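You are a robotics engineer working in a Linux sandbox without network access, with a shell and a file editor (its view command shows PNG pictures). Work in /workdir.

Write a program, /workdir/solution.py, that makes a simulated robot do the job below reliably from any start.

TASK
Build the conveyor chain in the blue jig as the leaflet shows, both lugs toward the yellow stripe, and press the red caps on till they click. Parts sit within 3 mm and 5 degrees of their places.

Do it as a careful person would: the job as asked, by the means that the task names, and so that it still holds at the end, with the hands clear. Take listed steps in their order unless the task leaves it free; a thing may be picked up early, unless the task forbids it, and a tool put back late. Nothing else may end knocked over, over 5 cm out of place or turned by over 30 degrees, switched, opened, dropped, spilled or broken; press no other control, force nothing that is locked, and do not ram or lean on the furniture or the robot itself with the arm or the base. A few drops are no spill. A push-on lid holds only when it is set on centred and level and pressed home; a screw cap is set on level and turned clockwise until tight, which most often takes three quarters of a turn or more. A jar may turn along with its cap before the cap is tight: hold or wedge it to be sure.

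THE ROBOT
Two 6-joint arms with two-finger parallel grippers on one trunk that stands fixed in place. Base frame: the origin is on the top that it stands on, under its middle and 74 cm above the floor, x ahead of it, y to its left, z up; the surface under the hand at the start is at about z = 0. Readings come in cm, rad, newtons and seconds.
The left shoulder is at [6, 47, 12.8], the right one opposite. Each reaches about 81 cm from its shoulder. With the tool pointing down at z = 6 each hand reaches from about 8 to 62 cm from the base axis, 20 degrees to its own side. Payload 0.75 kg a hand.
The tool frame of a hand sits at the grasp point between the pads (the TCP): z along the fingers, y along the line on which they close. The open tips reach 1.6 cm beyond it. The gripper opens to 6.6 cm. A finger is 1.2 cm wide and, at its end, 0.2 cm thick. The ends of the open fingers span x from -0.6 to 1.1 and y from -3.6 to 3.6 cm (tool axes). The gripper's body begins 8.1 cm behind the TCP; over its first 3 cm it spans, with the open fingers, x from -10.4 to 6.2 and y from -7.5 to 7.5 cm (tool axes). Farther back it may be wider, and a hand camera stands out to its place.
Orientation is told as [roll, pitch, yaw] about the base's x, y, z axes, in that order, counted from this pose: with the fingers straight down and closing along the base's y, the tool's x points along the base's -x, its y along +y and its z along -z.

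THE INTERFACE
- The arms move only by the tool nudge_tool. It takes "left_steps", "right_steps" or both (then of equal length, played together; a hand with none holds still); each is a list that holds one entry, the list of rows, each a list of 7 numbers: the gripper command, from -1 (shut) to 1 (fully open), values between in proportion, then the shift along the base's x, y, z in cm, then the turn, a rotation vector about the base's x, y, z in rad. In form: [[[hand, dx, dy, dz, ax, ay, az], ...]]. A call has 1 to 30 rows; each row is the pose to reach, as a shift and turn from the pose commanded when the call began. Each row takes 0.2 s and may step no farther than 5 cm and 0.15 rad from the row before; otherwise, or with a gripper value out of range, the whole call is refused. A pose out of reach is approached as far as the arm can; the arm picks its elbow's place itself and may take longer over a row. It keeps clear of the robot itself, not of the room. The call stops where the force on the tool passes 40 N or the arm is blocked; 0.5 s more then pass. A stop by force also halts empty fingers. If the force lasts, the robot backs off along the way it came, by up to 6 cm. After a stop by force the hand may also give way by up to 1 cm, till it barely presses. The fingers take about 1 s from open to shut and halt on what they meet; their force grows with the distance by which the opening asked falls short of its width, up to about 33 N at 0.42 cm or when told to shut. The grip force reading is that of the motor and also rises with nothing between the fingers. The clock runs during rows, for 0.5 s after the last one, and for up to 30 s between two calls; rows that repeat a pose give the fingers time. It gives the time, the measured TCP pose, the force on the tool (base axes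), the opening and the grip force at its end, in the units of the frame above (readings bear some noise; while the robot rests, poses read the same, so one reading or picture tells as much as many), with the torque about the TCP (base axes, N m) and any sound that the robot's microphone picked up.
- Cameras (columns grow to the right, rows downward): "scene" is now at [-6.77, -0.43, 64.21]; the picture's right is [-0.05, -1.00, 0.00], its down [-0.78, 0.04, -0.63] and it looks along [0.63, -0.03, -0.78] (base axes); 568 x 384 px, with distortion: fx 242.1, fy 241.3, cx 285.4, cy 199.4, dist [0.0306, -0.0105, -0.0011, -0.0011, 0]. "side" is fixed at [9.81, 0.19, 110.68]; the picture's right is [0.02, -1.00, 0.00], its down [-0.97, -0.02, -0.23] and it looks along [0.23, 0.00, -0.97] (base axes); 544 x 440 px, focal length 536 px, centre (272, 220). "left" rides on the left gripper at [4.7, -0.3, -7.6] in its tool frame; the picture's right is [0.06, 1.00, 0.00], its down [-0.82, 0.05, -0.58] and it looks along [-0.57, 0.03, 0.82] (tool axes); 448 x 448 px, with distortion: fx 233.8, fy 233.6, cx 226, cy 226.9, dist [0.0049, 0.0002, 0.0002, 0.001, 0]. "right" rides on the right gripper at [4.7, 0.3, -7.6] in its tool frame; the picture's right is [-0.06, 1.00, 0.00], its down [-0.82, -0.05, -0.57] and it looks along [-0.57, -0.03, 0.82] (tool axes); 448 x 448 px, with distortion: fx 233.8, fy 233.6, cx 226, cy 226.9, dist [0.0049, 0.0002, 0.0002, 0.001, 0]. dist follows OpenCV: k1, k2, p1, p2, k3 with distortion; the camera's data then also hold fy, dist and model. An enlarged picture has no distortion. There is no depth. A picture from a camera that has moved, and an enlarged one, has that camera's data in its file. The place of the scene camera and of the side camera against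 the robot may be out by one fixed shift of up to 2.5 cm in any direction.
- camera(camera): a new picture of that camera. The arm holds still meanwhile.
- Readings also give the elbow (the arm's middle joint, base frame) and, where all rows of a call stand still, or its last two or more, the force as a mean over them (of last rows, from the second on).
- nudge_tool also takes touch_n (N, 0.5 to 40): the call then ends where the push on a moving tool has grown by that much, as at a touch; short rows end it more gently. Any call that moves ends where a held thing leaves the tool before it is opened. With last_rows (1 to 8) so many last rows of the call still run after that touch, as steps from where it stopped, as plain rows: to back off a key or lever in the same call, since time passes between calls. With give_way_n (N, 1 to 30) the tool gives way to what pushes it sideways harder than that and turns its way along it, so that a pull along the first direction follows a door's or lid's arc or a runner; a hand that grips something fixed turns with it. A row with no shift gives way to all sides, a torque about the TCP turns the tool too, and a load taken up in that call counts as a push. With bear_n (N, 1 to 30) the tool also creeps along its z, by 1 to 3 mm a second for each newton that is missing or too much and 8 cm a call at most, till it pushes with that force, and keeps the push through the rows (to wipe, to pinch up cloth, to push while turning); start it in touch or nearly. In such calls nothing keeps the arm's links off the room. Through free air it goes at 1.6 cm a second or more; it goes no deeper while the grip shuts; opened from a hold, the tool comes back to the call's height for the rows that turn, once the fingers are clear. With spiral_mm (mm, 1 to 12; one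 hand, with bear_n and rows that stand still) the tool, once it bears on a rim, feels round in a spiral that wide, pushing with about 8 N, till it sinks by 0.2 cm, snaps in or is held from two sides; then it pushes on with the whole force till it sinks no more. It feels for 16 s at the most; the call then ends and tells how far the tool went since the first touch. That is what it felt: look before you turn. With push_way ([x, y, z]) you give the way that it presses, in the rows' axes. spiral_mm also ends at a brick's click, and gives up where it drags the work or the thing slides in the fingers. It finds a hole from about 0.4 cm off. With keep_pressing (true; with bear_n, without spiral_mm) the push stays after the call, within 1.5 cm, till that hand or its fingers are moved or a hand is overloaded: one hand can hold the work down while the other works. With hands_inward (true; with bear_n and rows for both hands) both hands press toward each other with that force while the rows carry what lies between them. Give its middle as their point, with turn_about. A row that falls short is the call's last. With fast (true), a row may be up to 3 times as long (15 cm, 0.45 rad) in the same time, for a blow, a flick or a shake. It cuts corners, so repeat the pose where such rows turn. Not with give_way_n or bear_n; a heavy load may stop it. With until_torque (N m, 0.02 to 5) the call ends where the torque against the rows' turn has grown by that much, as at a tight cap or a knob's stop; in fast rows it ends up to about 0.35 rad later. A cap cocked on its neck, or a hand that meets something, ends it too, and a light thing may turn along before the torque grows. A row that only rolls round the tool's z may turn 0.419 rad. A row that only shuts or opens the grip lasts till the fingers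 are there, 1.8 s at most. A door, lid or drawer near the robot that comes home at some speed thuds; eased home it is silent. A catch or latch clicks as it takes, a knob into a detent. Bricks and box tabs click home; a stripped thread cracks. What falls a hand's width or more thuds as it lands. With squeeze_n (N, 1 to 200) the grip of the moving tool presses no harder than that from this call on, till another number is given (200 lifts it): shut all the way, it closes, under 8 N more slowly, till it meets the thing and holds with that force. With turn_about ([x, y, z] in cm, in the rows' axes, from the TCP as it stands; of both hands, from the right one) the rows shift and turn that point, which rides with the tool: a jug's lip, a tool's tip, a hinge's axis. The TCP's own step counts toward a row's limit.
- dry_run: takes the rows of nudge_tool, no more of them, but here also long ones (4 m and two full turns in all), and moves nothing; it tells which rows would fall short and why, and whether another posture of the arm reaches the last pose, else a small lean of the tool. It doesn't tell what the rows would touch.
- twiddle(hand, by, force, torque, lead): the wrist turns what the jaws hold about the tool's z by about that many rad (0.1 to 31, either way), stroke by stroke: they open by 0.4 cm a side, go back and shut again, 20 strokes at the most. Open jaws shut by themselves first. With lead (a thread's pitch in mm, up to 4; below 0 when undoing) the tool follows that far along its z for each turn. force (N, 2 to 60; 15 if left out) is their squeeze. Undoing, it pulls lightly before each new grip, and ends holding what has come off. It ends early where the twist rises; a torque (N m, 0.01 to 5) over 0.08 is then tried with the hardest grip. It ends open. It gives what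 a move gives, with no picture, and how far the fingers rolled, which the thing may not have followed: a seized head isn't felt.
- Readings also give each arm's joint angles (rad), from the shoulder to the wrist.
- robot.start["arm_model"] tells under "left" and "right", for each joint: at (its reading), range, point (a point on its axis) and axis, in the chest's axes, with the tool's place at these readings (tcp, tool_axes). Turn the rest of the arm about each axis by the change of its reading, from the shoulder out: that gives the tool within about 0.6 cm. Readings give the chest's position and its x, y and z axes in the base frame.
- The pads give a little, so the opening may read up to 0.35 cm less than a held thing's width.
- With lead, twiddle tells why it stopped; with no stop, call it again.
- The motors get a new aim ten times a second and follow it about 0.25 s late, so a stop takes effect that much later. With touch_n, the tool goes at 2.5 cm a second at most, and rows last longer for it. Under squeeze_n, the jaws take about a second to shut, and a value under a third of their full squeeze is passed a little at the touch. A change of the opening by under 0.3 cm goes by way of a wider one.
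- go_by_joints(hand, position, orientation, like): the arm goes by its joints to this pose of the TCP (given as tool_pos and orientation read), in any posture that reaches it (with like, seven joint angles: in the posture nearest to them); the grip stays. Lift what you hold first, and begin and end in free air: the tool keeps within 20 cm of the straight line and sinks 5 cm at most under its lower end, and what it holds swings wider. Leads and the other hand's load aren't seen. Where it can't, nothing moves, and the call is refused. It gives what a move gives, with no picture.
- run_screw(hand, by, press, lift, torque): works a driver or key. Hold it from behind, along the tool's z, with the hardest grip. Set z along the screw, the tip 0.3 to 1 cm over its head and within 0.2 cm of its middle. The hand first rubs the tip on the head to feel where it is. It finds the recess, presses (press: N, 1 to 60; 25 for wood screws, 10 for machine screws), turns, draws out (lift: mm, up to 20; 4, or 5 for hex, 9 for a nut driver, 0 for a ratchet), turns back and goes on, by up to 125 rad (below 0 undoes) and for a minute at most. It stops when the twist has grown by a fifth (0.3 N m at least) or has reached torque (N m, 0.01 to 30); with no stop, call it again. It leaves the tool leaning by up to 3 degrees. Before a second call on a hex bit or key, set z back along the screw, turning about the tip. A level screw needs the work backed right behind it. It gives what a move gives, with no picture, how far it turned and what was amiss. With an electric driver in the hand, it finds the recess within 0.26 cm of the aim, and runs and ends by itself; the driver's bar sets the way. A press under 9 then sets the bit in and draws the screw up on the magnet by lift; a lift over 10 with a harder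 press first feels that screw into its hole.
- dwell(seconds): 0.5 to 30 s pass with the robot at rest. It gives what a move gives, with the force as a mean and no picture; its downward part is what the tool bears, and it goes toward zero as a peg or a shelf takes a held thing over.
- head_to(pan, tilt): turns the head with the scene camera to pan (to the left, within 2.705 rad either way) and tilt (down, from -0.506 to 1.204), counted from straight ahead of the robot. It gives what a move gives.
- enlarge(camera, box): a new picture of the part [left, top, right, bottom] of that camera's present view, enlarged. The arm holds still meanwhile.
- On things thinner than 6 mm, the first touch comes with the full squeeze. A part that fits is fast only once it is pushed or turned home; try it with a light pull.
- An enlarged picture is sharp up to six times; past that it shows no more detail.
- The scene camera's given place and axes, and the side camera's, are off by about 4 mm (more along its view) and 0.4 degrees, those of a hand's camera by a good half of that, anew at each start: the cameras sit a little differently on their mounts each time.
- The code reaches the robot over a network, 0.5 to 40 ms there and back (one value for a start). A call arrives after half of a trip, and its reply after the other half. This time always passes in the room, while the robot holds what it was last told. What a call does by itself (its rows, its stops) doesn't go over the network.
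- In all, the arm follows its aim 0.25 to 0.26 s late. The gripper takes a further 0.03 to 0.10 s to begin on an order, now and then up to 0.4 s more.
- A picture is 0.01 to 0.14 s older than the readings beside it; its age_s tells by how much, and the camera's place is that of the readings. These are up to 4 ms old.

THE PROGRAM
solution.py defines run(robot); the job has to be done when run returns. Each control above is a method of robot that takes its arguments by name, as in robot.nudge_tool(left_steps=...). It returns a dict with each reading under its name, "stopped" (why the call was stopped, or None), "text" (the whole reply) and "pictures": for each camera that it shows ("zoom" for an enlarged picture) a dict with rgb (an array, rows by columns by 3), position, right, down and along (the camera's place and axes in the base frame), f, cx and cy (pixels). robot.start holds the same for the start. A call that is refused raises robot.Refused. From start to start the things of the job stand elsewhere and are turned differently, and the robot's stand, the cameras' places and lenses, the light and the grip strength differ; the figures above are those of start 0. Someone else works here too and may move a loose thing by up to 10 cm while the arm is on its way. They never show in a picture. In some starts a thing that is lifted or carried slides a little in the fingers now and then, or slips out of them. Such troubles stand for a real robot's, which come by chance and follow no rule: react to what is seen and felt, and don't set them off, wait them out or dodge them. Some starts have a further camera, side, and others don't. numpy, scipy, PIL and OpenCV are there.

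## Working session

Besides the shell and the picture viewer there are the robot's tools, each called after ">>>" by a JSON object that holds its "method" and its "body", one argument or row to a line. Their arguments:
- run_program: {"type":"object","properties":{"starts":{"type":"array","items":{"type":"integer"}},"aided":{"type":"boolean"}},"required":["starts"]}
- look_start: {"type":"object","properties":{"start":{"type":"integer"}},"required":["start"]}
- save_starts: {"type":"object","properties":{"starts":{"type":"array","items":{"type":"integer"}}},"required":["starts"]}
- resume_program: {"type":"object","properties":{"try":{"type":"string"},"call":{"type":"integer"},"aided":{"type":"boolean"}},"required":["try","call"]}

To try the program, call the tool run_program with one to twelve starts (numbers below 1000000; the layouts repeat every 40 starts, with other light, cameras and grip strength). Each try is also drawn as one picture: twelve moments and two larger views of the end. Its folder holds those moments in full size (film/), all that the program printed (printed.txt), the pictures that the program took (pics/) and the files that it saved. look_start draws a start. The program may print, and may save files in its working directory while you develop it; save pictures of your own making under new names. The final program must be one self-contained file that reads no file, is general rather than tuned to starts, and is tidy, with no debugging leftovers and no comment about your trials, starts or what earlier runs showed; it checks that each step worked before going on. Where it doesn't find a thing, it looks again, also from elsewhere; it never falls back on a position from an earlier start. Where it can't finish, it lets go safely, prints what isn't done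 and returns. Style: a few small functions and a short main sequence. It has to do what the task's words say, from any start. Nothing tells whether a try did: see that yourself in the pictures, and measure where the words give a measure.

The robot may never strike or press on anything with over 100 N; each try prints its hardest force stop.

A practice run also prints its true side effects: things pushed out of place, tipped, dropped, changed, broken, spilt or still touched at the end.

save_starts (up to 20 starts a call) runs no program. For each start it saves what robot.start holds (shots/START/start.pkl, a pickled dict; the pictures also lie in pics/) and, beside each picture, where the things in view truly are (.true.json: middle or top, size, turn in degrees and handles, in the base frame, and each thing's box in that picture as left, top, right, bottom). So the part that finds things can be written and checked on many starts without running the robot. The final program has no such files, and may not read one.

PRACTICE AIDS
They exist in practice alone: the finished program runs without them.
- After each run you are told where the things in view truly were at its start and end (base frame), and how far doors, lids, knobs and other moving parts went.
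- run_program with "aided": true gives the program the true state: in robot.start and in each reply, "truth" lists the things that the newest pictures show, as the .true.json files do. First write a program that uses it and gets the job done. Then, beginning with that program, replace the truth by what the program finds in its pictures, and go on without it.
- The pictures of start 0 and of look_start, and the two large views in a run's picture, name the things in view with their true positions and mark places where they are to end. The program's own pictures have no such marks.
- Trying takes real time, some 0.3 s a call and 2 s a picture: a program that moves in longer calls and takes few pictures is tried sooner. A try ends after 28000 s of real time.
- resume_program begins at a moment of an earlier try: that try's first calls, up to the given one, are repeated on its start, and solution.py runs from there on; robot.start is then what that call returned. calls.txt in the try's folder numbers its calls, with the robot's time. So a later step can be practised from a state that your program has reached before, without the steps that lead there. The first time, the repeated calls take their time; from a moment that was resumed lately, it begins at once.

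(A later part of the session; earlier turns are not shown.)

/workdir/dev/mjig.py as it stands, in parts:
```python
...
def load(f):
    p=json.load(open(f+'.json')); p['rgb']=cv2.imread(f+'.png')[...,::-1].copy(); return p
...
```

View /workdir/view/a.png

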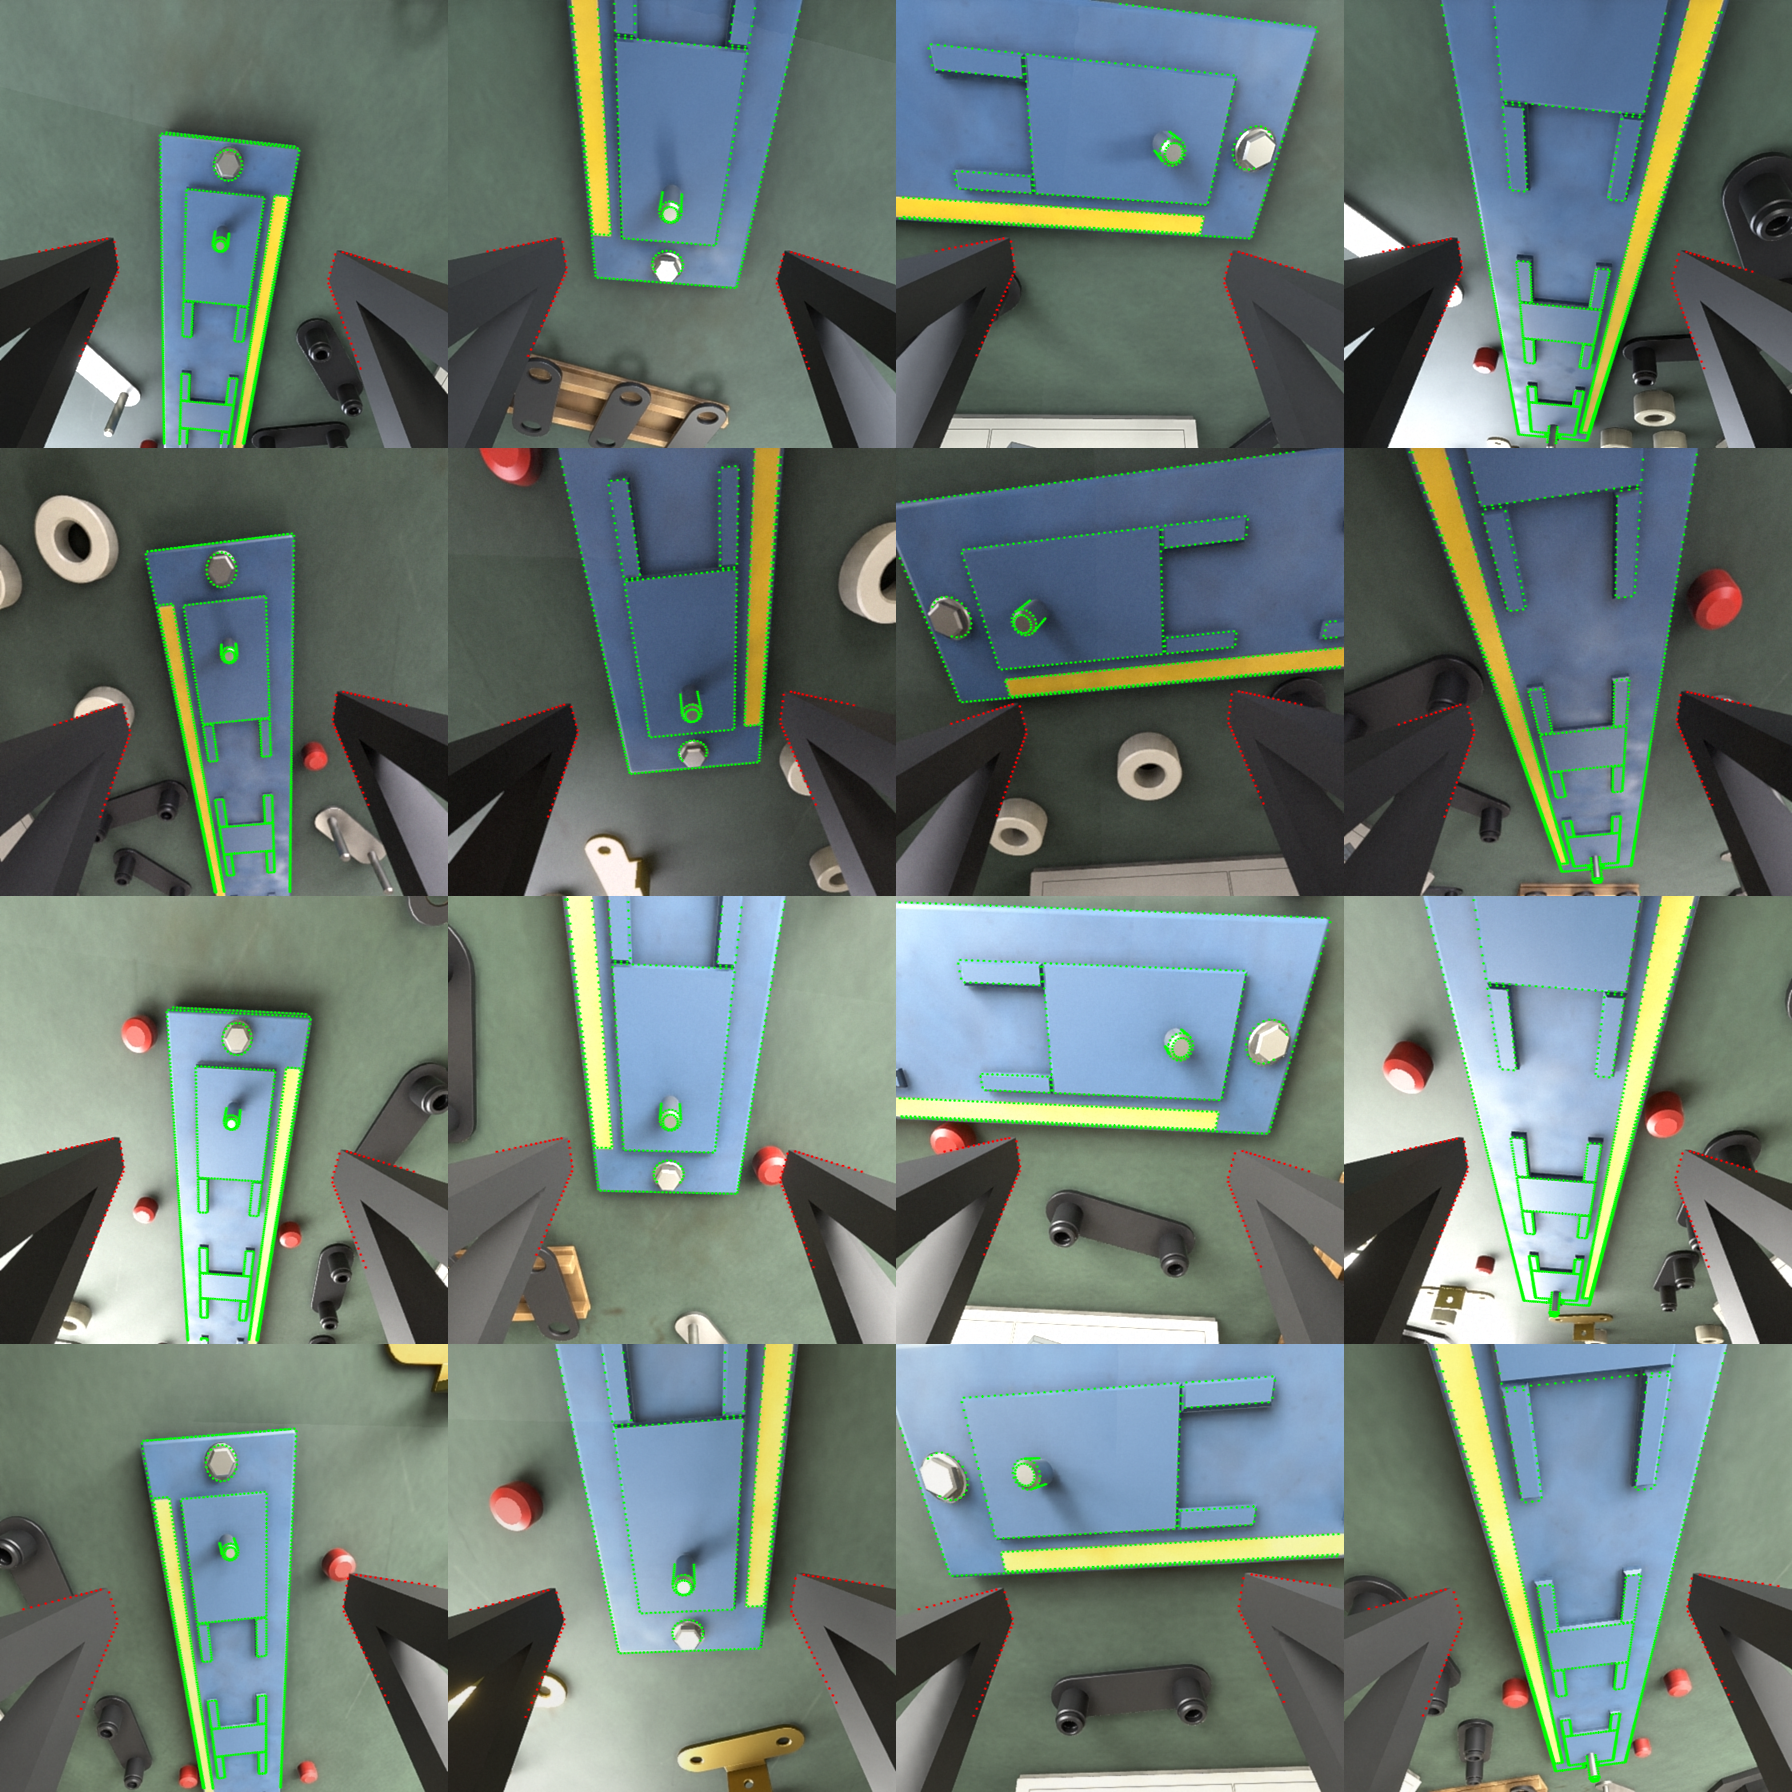

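```bash
cd /workdir && df -h . | tail -1; du -sh runs; ls runs/007_start0/pics | head -50 | tr '\n' ' '; head -20 runs/007_start0/calls.txt | cut -c1-150; python - <<'EOF'
import pickle,cv2,glob,numpy as np
L,M=pickle.load(open('/workdir/runs/007_start0/log.pkl','rb'))
f=sorted(glob.glob('/workdir/runs/007_start0/pics/*.png'))
print(abs(cv2.imread(f[-1])[...,::-1].astype(int)-L[-1]['pic']['rgb']).max())
print(M[3]['r'])
EOF
cat runs/004_start0/out.txt 2>/dev/null | head -70 | cut -c1-150 || true; ls runs/004_start0; head -60 runs/004_start0/printed.txt | cut -c1-160
```

```text
/dev/vda        252G  1.9G   80G   3% /
430M	runs
000_left.json 000_left.png 000_right.json 000_right.png 000_scene.json 000_scene.png 000_side.json 000_side.png 005_scene.json 005_scene.png 006_zoom.json 006_zoom.png 007_zoom.json 007_zoom.png 008_zoom.json 008_zoom.png 009_zoom.json 009_zoom.png 010_zoom.json 010_zoom.png 011_zoom.json 011_zoom.png 012_zoom.json 012_zoom.png 013_zoom.json 013_zoom.png 014_zoom.json 014_zoom.png 016_zoom.json 016_zoom.png 020_zoom.json 020_zoom.png 024_zoom.json 024_zoom.png 028_zoom.json 028_zoom.png 033_zoom.json 033_zoom.png 037_zoom.json 037_zoom.png 040_zoom.json 040_zoom.png 044_zoom.json 044_zoom.png 1 2.5 s nudge_tool
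2 4.8 s nudge_tool
3 6.0 s head_to
4 6.0 s camera
5 6.0 s enlarge
6 6.0 s enlarge
7 6.1 s enlarge
8 6.1 s enlarge
9 6.2 s enlarge
10 6.2 s enlarge
11 6.2 s enlarge
12 6.2 s enlarge
13 6.3 s enlarge
14 9.6 s nudge_tool
15 9.6 s enlarge
16 12.6 s nudge_tool
17 15.9 s nudge_tool
18 15.9 s enlarge
19 17.7 s nudge_tool
20 19.8 s nudge_tool
0
{'stopped': None, 'text': "time: 12.6\nleft_tool_pos: [36.44, 20.19, 10.97]\nleft_orientation: [-0.011, -0.003, 0.0]\nleft_contact_force: [-0.1, 1.0, 2.2]\nleft_ft_torque: [-0.07, -0.01, -0.06]\nleft_grip_width: 6.59\nleft_finger_force: 0.1\nleft_joint angles: [0.719, 0.209, 0.0, 1.7, 0.007, 1.222, 0.716]\nleft_elbow: [15.11, 39.09, 40.89]\nright_tool_pos: [22.0, -37.9, 25.66]\nright_orientation: [0.012, -0.002, -0.002]\nright_contact_force: [2.2, 2.1, 1.5]\nright_ft_torque: [0.0, -0.07, -0.01]\nright_grip_width: 6.59\nright_finger_force: 0.0\nright_joint angles: [0.506, -0.578, 0.0, 2.0, 0.01, 1.712, 0.51]\nright_elbow: [-4.02, -52.5, 41.2]\nleft joints allow a turn about the tool's z of: [3.665, -2.269]\nchest position: [-0.02, -0.02, 12.81]\nchest axes: [[1.0, 0.0, 0.0], [0.0, 1.0, 0.0], [0.0, 0.0, 1.0]]\nhead pan, tilt: [0.0, 1.1]", 'time': 12.6, 'left_tool_pos': [36.44, 20.19, 10.97], 'left_orientation': [-0.011, -0.003, 0.0], 'left_contact_force': [-0.1, 1.0, 2.2], 'left_ft_torque': [-0.07, -0.01, -0.06], 'left_grip_width': 6.59, 'left_finger_force': 0.1, 'left_joint angles': [0.719, 0.209, 0.0, 1.7, 0.007, 1.222, 0.716], 'left_elbow': [15.11, 39.09, 40.89], 'right_tool_pos': [22.0, -37.9, 25.66], 'right_orientation': [0.012, -0.002, -0.002], 'right_contact_force': [2.2, 2.1, 1.5], 'right_ft_torque': [0.0, -0.07, -0.01], 'right_grip_width': 6.59, 'right_finger_force': 0.0, 'right_joint angles': [0.506, -0.578, 0.0, 2.0, 0.01, 1.712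, 0.51], 'right_elbow': [-4.02, -52.5, 41.2], "left joints allow a turn about the tool's z of": [3.665, -2.269], 'chest position': [-0.02, -0.02, 12.81], 'chest axes': [[1.0, 0.0, 0.0], [0.0, 1.0, 0.0], [0.0, 0.0, 1.0]], 'head pan, tilt': [0.0, 1.1]}
calls.txt
film
film.png
log.pkl
pics
printed.txt
solution.py
right 2.4 cmd [ 22. -38.  25.] err [0.17 0.11 0.72] [ -5.   4. -27.   6.  14.  -6.] F [2.3, 2.1, 3.2] 6.59 None []
left 5.3 cmd [37. 12. 10.] err [-0.61  0.28 -0.07] [  2.  -3.   7. -19.  22.   7.] F [-6.6, 6.1, -0.9] 6.59 None []
joint 0
0.03 left 6.0 cmd [38.04 12.95 10.  ] err [-0.47  0.27 -0.08] [  5.  -0.   4. -20.  21.  12.] F [-4.6, 4.0, -0.3] 6.59 None []
0.002 left 6.8 cmd [38.1  13.01 10.  ] err [-0.51  0.2  -0.07] [  3.   0.   2. -20.  22.  13.] F [-6.2, 4.2, -1.4] 6.59 None []
0.002 left 7.5 cmd [38.17 13.07 10.  ] err [-0.55  0.12 -0.08] [  2.   2.   0. -20.  22.  13.] F [-5.7, 6.1, -1.8] 6.59 None []
-0.005 left 8.2 cmd [38.   12.91 10.  ] err [-0.37  0.25 -0.09] [  6.   3.  -1. -20.  23.  12.] F [-4.7, 4.2, -1.1] 6.59 None []
-0.005 left 9.0 cmd [37.83 12.75 10.  ] err [-0.19  0.4  -0.08] [ 11.   3.  -2. -20.  23.  12.] F [-4.5, 4.5, 0.0] 6.59 None []
-0.005 left 9.7 cmd [37.66 12.6  10.  ] err [-0.09  0.48 -0.07] [ 14.   3.  -2. -20.  23.  12.] F [-4.5, 5.0, -0.1] 6.59 None []
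-0.005 left 10.4 cmd [37.49 12.44 10.  ] err [-0.08  0.48 -0.07] [ 14.   3.  -3. -19.  24.  11.] F [-3.3, 3.8, -0.4] 6.59 None []
-0.005 left 11.2 cmd [37.31 12.28 10.  ] err [-0.03  0.49 -0.06] [ 15.   3.  -2. -21.  22.  12.] F [-2.4, 2.8, -0.3] 6.59 None []
-0.005 left 11.9 cmd [37.14 12.12 10.  ] err [-0.02  0.51 -0.07] [ 16.   3.  -1. -21.  21.  12.] F [-2.0, 3.7, -0.1] 6.59 None []
-0.03 left 12.6 cmd [36.08 11.21 10.  ] err [-0.07  0.49 -0.08] [ 16.   6.  -6. -25.  29.  14.] F [-5.0, 7.2, -0.9] 6.59 None []
-0.002 left 13.4 cmd [36.01 11.15 10.  ] err [ 0.    0.51 -0.09] [ 18.   7.  -7. -25.  29.  14.] F [-3.0, 4.7, 0.5] 6.59 None []
0 left 14.1 cmd [36.01 11.15 10.  ] err [-0.07  0.44 -0.09] [ 15.   7.  -8. -25.  29.  13.] F [-6.0, 6.2, -2.0] 6.59 None []
0.03 left 14.8 cmd [37.07 12.06 10.  ] err [-0.41  0.15 -0.07] [  5.   7.  -9. -23.  30.  15.] F [-5.4, 5.9, -1.2] 6.59 None []
joint 1
0.03 left 15.6 cmd [37.   12.14  8.6 ] err [-0.28  0.07  0.21] [  7.   2. -10. -26.  26.  17.] F [-2.7, 2.1, 0.9] 6.59 None []
0.002 left 16.3 cmd [36.99 12.15  8.51] err [-0.23  0.01  0.28] [  6.  -0.  -9. -24.  21.  17.] F [-0.3, -0.7, 1.0] 6.59 None []
0.002 left 17.0 cmd [36.99 12.15  8.41] err [-0.25  0.03  0.29] [  7.  -1.  -7. -26.  20.  18.] F [-1.7, 2.4, 1.1] 6.59 None []
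-0.005 left 17.8 cmd [37.   12.14  8.65] err [-0.29  0.08  0.05] [  7.   3.  -7. -25.  22.  17.] F [-2.3, 1.9, 0.2] 6.59 None []
-0.005 left 18.5 cmd [37.02 12.12  8.88] err [-0.27  0.07 -0.18] [  7.   9.  -7. -26.  20.  18.] F [1.0, -1.6, 1.2] 6.59 None []
-0.005 left 19.2 cmd [37.03 12.11  9.11] err [-0.36  0.16 -0.39] [  7.  14.  -8. -24.  27.  16.] F [-1.4, 1.0, -1.5] 6.59 None []
-0.005 left 20.0 cmd [37.04 12.09  9.35] err [-0.32  0.14 -0.62] [  7.  20. -10. -24.  26.  17.] F [2.6, -3.2, -0.5] 6.59 None []
-0.005 left 20.7 cmd [37.05 12.08  9.58] err [-0.37  0.2  -0.83] [  7.  24.  -9. -24.  28.  16.] F [0.9, -1.2, -2.0] 6.59 None []
-0.005 left 21.4 cmd [37.06 12.07  9.81] err [-0.32  0.16 -0.91] [  8.  25.  -9. -26.  25.  17.] F [3.9, -4.9, -0.9] 6.59 None []
-0.03 left 22.2 cmd [37.11 12.02 11.22] err [-0.36  0.19 -1.08] [  7.  29.  -9. -25.  28.  18.] F [1.5, -3.1, -2.6] 6.59 None []
-0.002 left 22.9 cmd [37.11 12.02 11.31] err [-0.33  0.15 -1.05] [  7.  29. -10. -24.  28.  16.] F [1.4, -2.7, -2.3] 6.59 None []
0 left 23.6 cmd [37.11 12.02 11.31] err [-0.32  0.14 -1.03] [  7.  29. -11. -25.  28.  17.] F [2.1, -3.5, -2.4] 6.59 None []
0.03 left 24.4 cmd [37.07 12.07  9.91] err [-0.21  0.1   0.12] [  8.   3.  -9. -24.  22.  17.] F [-3.0, 1.9, 0.7] 6.59 None []
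joint 2
0.03 left 25.1 cmd [36.5  12.7   9.05] err [-0.12 -0.05  0.24] [  7.   3. -13. -23.  21.  16.] F [1.7, -2.6, 2.3] 6.59 None []
0.002 left 25.8 cmd [36.47 12.74  8.99] err [-0.13 -0.01  0.17] [  7.   4. -11. -23.  19.  16.] F [1.9, -3.6, 2.4] 6.59 None []
0.002 left 26.6 cmd [36.43 12.78  8.94] err [-0.1  -0.01  0.13] [  8.   4. -11. -24.  18.  18.] F [1.5, -1.7, 1.8] 6.59 None []
-0.005 left 27.3 cmd [36.52 12.68  9.08] err [-0.31  0.2   0.  ] [  8.   4.  -6. -23.  26.  16.] F [-5.1, 5.0, -0.6] 6.59 None []
-0.005 left 28.1 cmd [36.62 12.57  9.22] err [-0.39  0.3  -0.11] [  8.   5.  -3. -23.  28.  16.] F [-6.0, 7.5, -1.3] 6.59 None []
-0.005 left 28.9 cmd [36.71 12.46  9.36] err [-0.25  0.15 -0.13] [  7.   5.  -3. -22.  18.  16.] F [0.1, -0.9, 0.5] 6.59 None []
-0.005 left 29.6 cmd [36.81 12.36  9.5 ] err [-0.38  0.31 -0.13] [  8.   5.  -3. -23.  27.  16.] F [-4.8, 5.6, -1.0] 6.59 None []
-0.005 left 30.4 cmd [36.9  12.25  9.65] err [-0.33  0.24 -0.18] [  7.   5.  -1. -22.  21.  16.] F [-1.8, 0.9, 0.9] 6.59 None []
-0.005 left 31.1 cmd [36.99 12.15  9.79] err [-0.36  0.31 -0.19] [  9.   5.  -1. -24.  24.  17.] F [-5.5, 6.0, -0.6] 6.59 None []
-0.03 left 31.8 cmd [37.54 11.53 10.67] err [-0.38  0.33 -0.19] [  8.   6.  -3. -22.  29.  17.] F [-4.8, 5.3, -1.6] 6.59 None []
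-0.002 left 32.5 cmd [37.57 11.49 10.73] err [-0.33  0.29 -0.13] [  8.   6.  -6. -23.  30.  18.] F [-6.9, 6.7, -1.8] 6.59 None []
0 left 33.3 cmd [37.57 11.49 10.73] err [-0.32  0.29 -0.13] [  8.   7.  -7. -23.  30.  18.] F [-6.1, 7.0, -1.3] 6.59 None []
0.03 left 34.0 cmd [37.03 12.11  9.85] err [-0.1  -0.05  0.15] [  8.   8. -17. -24.  24.  18.] F [2.3, -2.9, 2.2] 6.59 None []
joint 3
0.03 left 34.9 cmd [37.9  12.87  9.88] err [-0.21  0.02  0.07] [  8.   7. -15. -28.  27.  17.] F [0.3, -0.5, 0.8] 6.59 None []
0.002 left 35.6 cmd [37.96 12.92  9.89] err [-0.2   0.05  0.04] [  8.   7. -14. -26.  26.  17.] F [0.5, -0.7, 1.8] 6.59 None []
0.002 left 36.3 cmd [38.02 12.97  9.89] err [-0.18  0.05  0.05] [  8.   8. -16. -25.  28.  17.] F [-0.1, -1.5, 1.0] 6.59 None []
-0.005 left 37.0 cmd [37.87 12.85  9.88] err [-0.1   0.12  0.03] [  8.   8. -14. -20.  26.  18.] F [1.6, -0.6, 0.4] 6.59 None []
-0.005 left 37.8 cmd [37.73 12.72  9.87] err [-0.07  0.12  0.04] [  8.   9. -16. -18.  27.  17.] F [0.1, -0.7, 1.1] 6.59 None []
-0.005 left 38.5 cmd [37.58 12.59  9.86] err [-0.15  0.19  0.04] [  9.   8. -15. -21.  31.  19.] F [-3.0, 3.6, 0.0] 6.59 None []
-0.005 left 39.3 cmd [37.43 12.47  9.86] err [-0.12  0.07  0.04] [  8.   7. -14. -21.  24.  15.] F [1.1, -1.0, 1.1] 6.59 None []
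-0.005 left 40.0 cmd [37.29 12.34  9.85] err [-0.01  0.11  0.04] [  9.   8. -15. -18.  24.  16.] F [1.5, -1.9, 2.1] 6.59 None []
-0.005 left 40.7 cmd [37.14 12.21  9.85] err [-0.11  0.18  0.03] [  9.   8. -13. -19.  28.  15.] F [-0.6, 1.2, -0.2] 6.59 None []
-0.03 left 41.5 cmd [36.28 11.44  9.87] err [-0.02  0.15  0.04] [  9.   9. -14. -16.  26.  16.] F [-0.2, 1.1, 0.8] 6.59 None []
-0.002 left 42.3 cmd [36.23 11.38  9.88] err [-0.08  0.15  0.03] [  8.   9. -14. -17.  27.  13.] F [2.3, -2.5, 1.6] 6.59 None []
0 left 43.0 cmd [36.23 11.38  9.88] err [-0.12  0.12  0.03] [  8.   8. -14. -20.  27.  12.] F [-0.8, -0.5, 0.7] 6.59 None []
0.03 left 43.8 cmd [37.09 12.16  9.85] err [-0.25  0.02  0.02] [  8.   9. -15. -28.  28.  12.] F [-0.9, 0.5, 0.3] 6.59 None []
joint 4
0.03 left 44.5 cmd [36.29 13.06  9.89] err [-0.03  0.    0.  ] [  8.   9. -13. -20.  18.  13.] F [1.1, -1.3, 1.0] 6.59 None []
```

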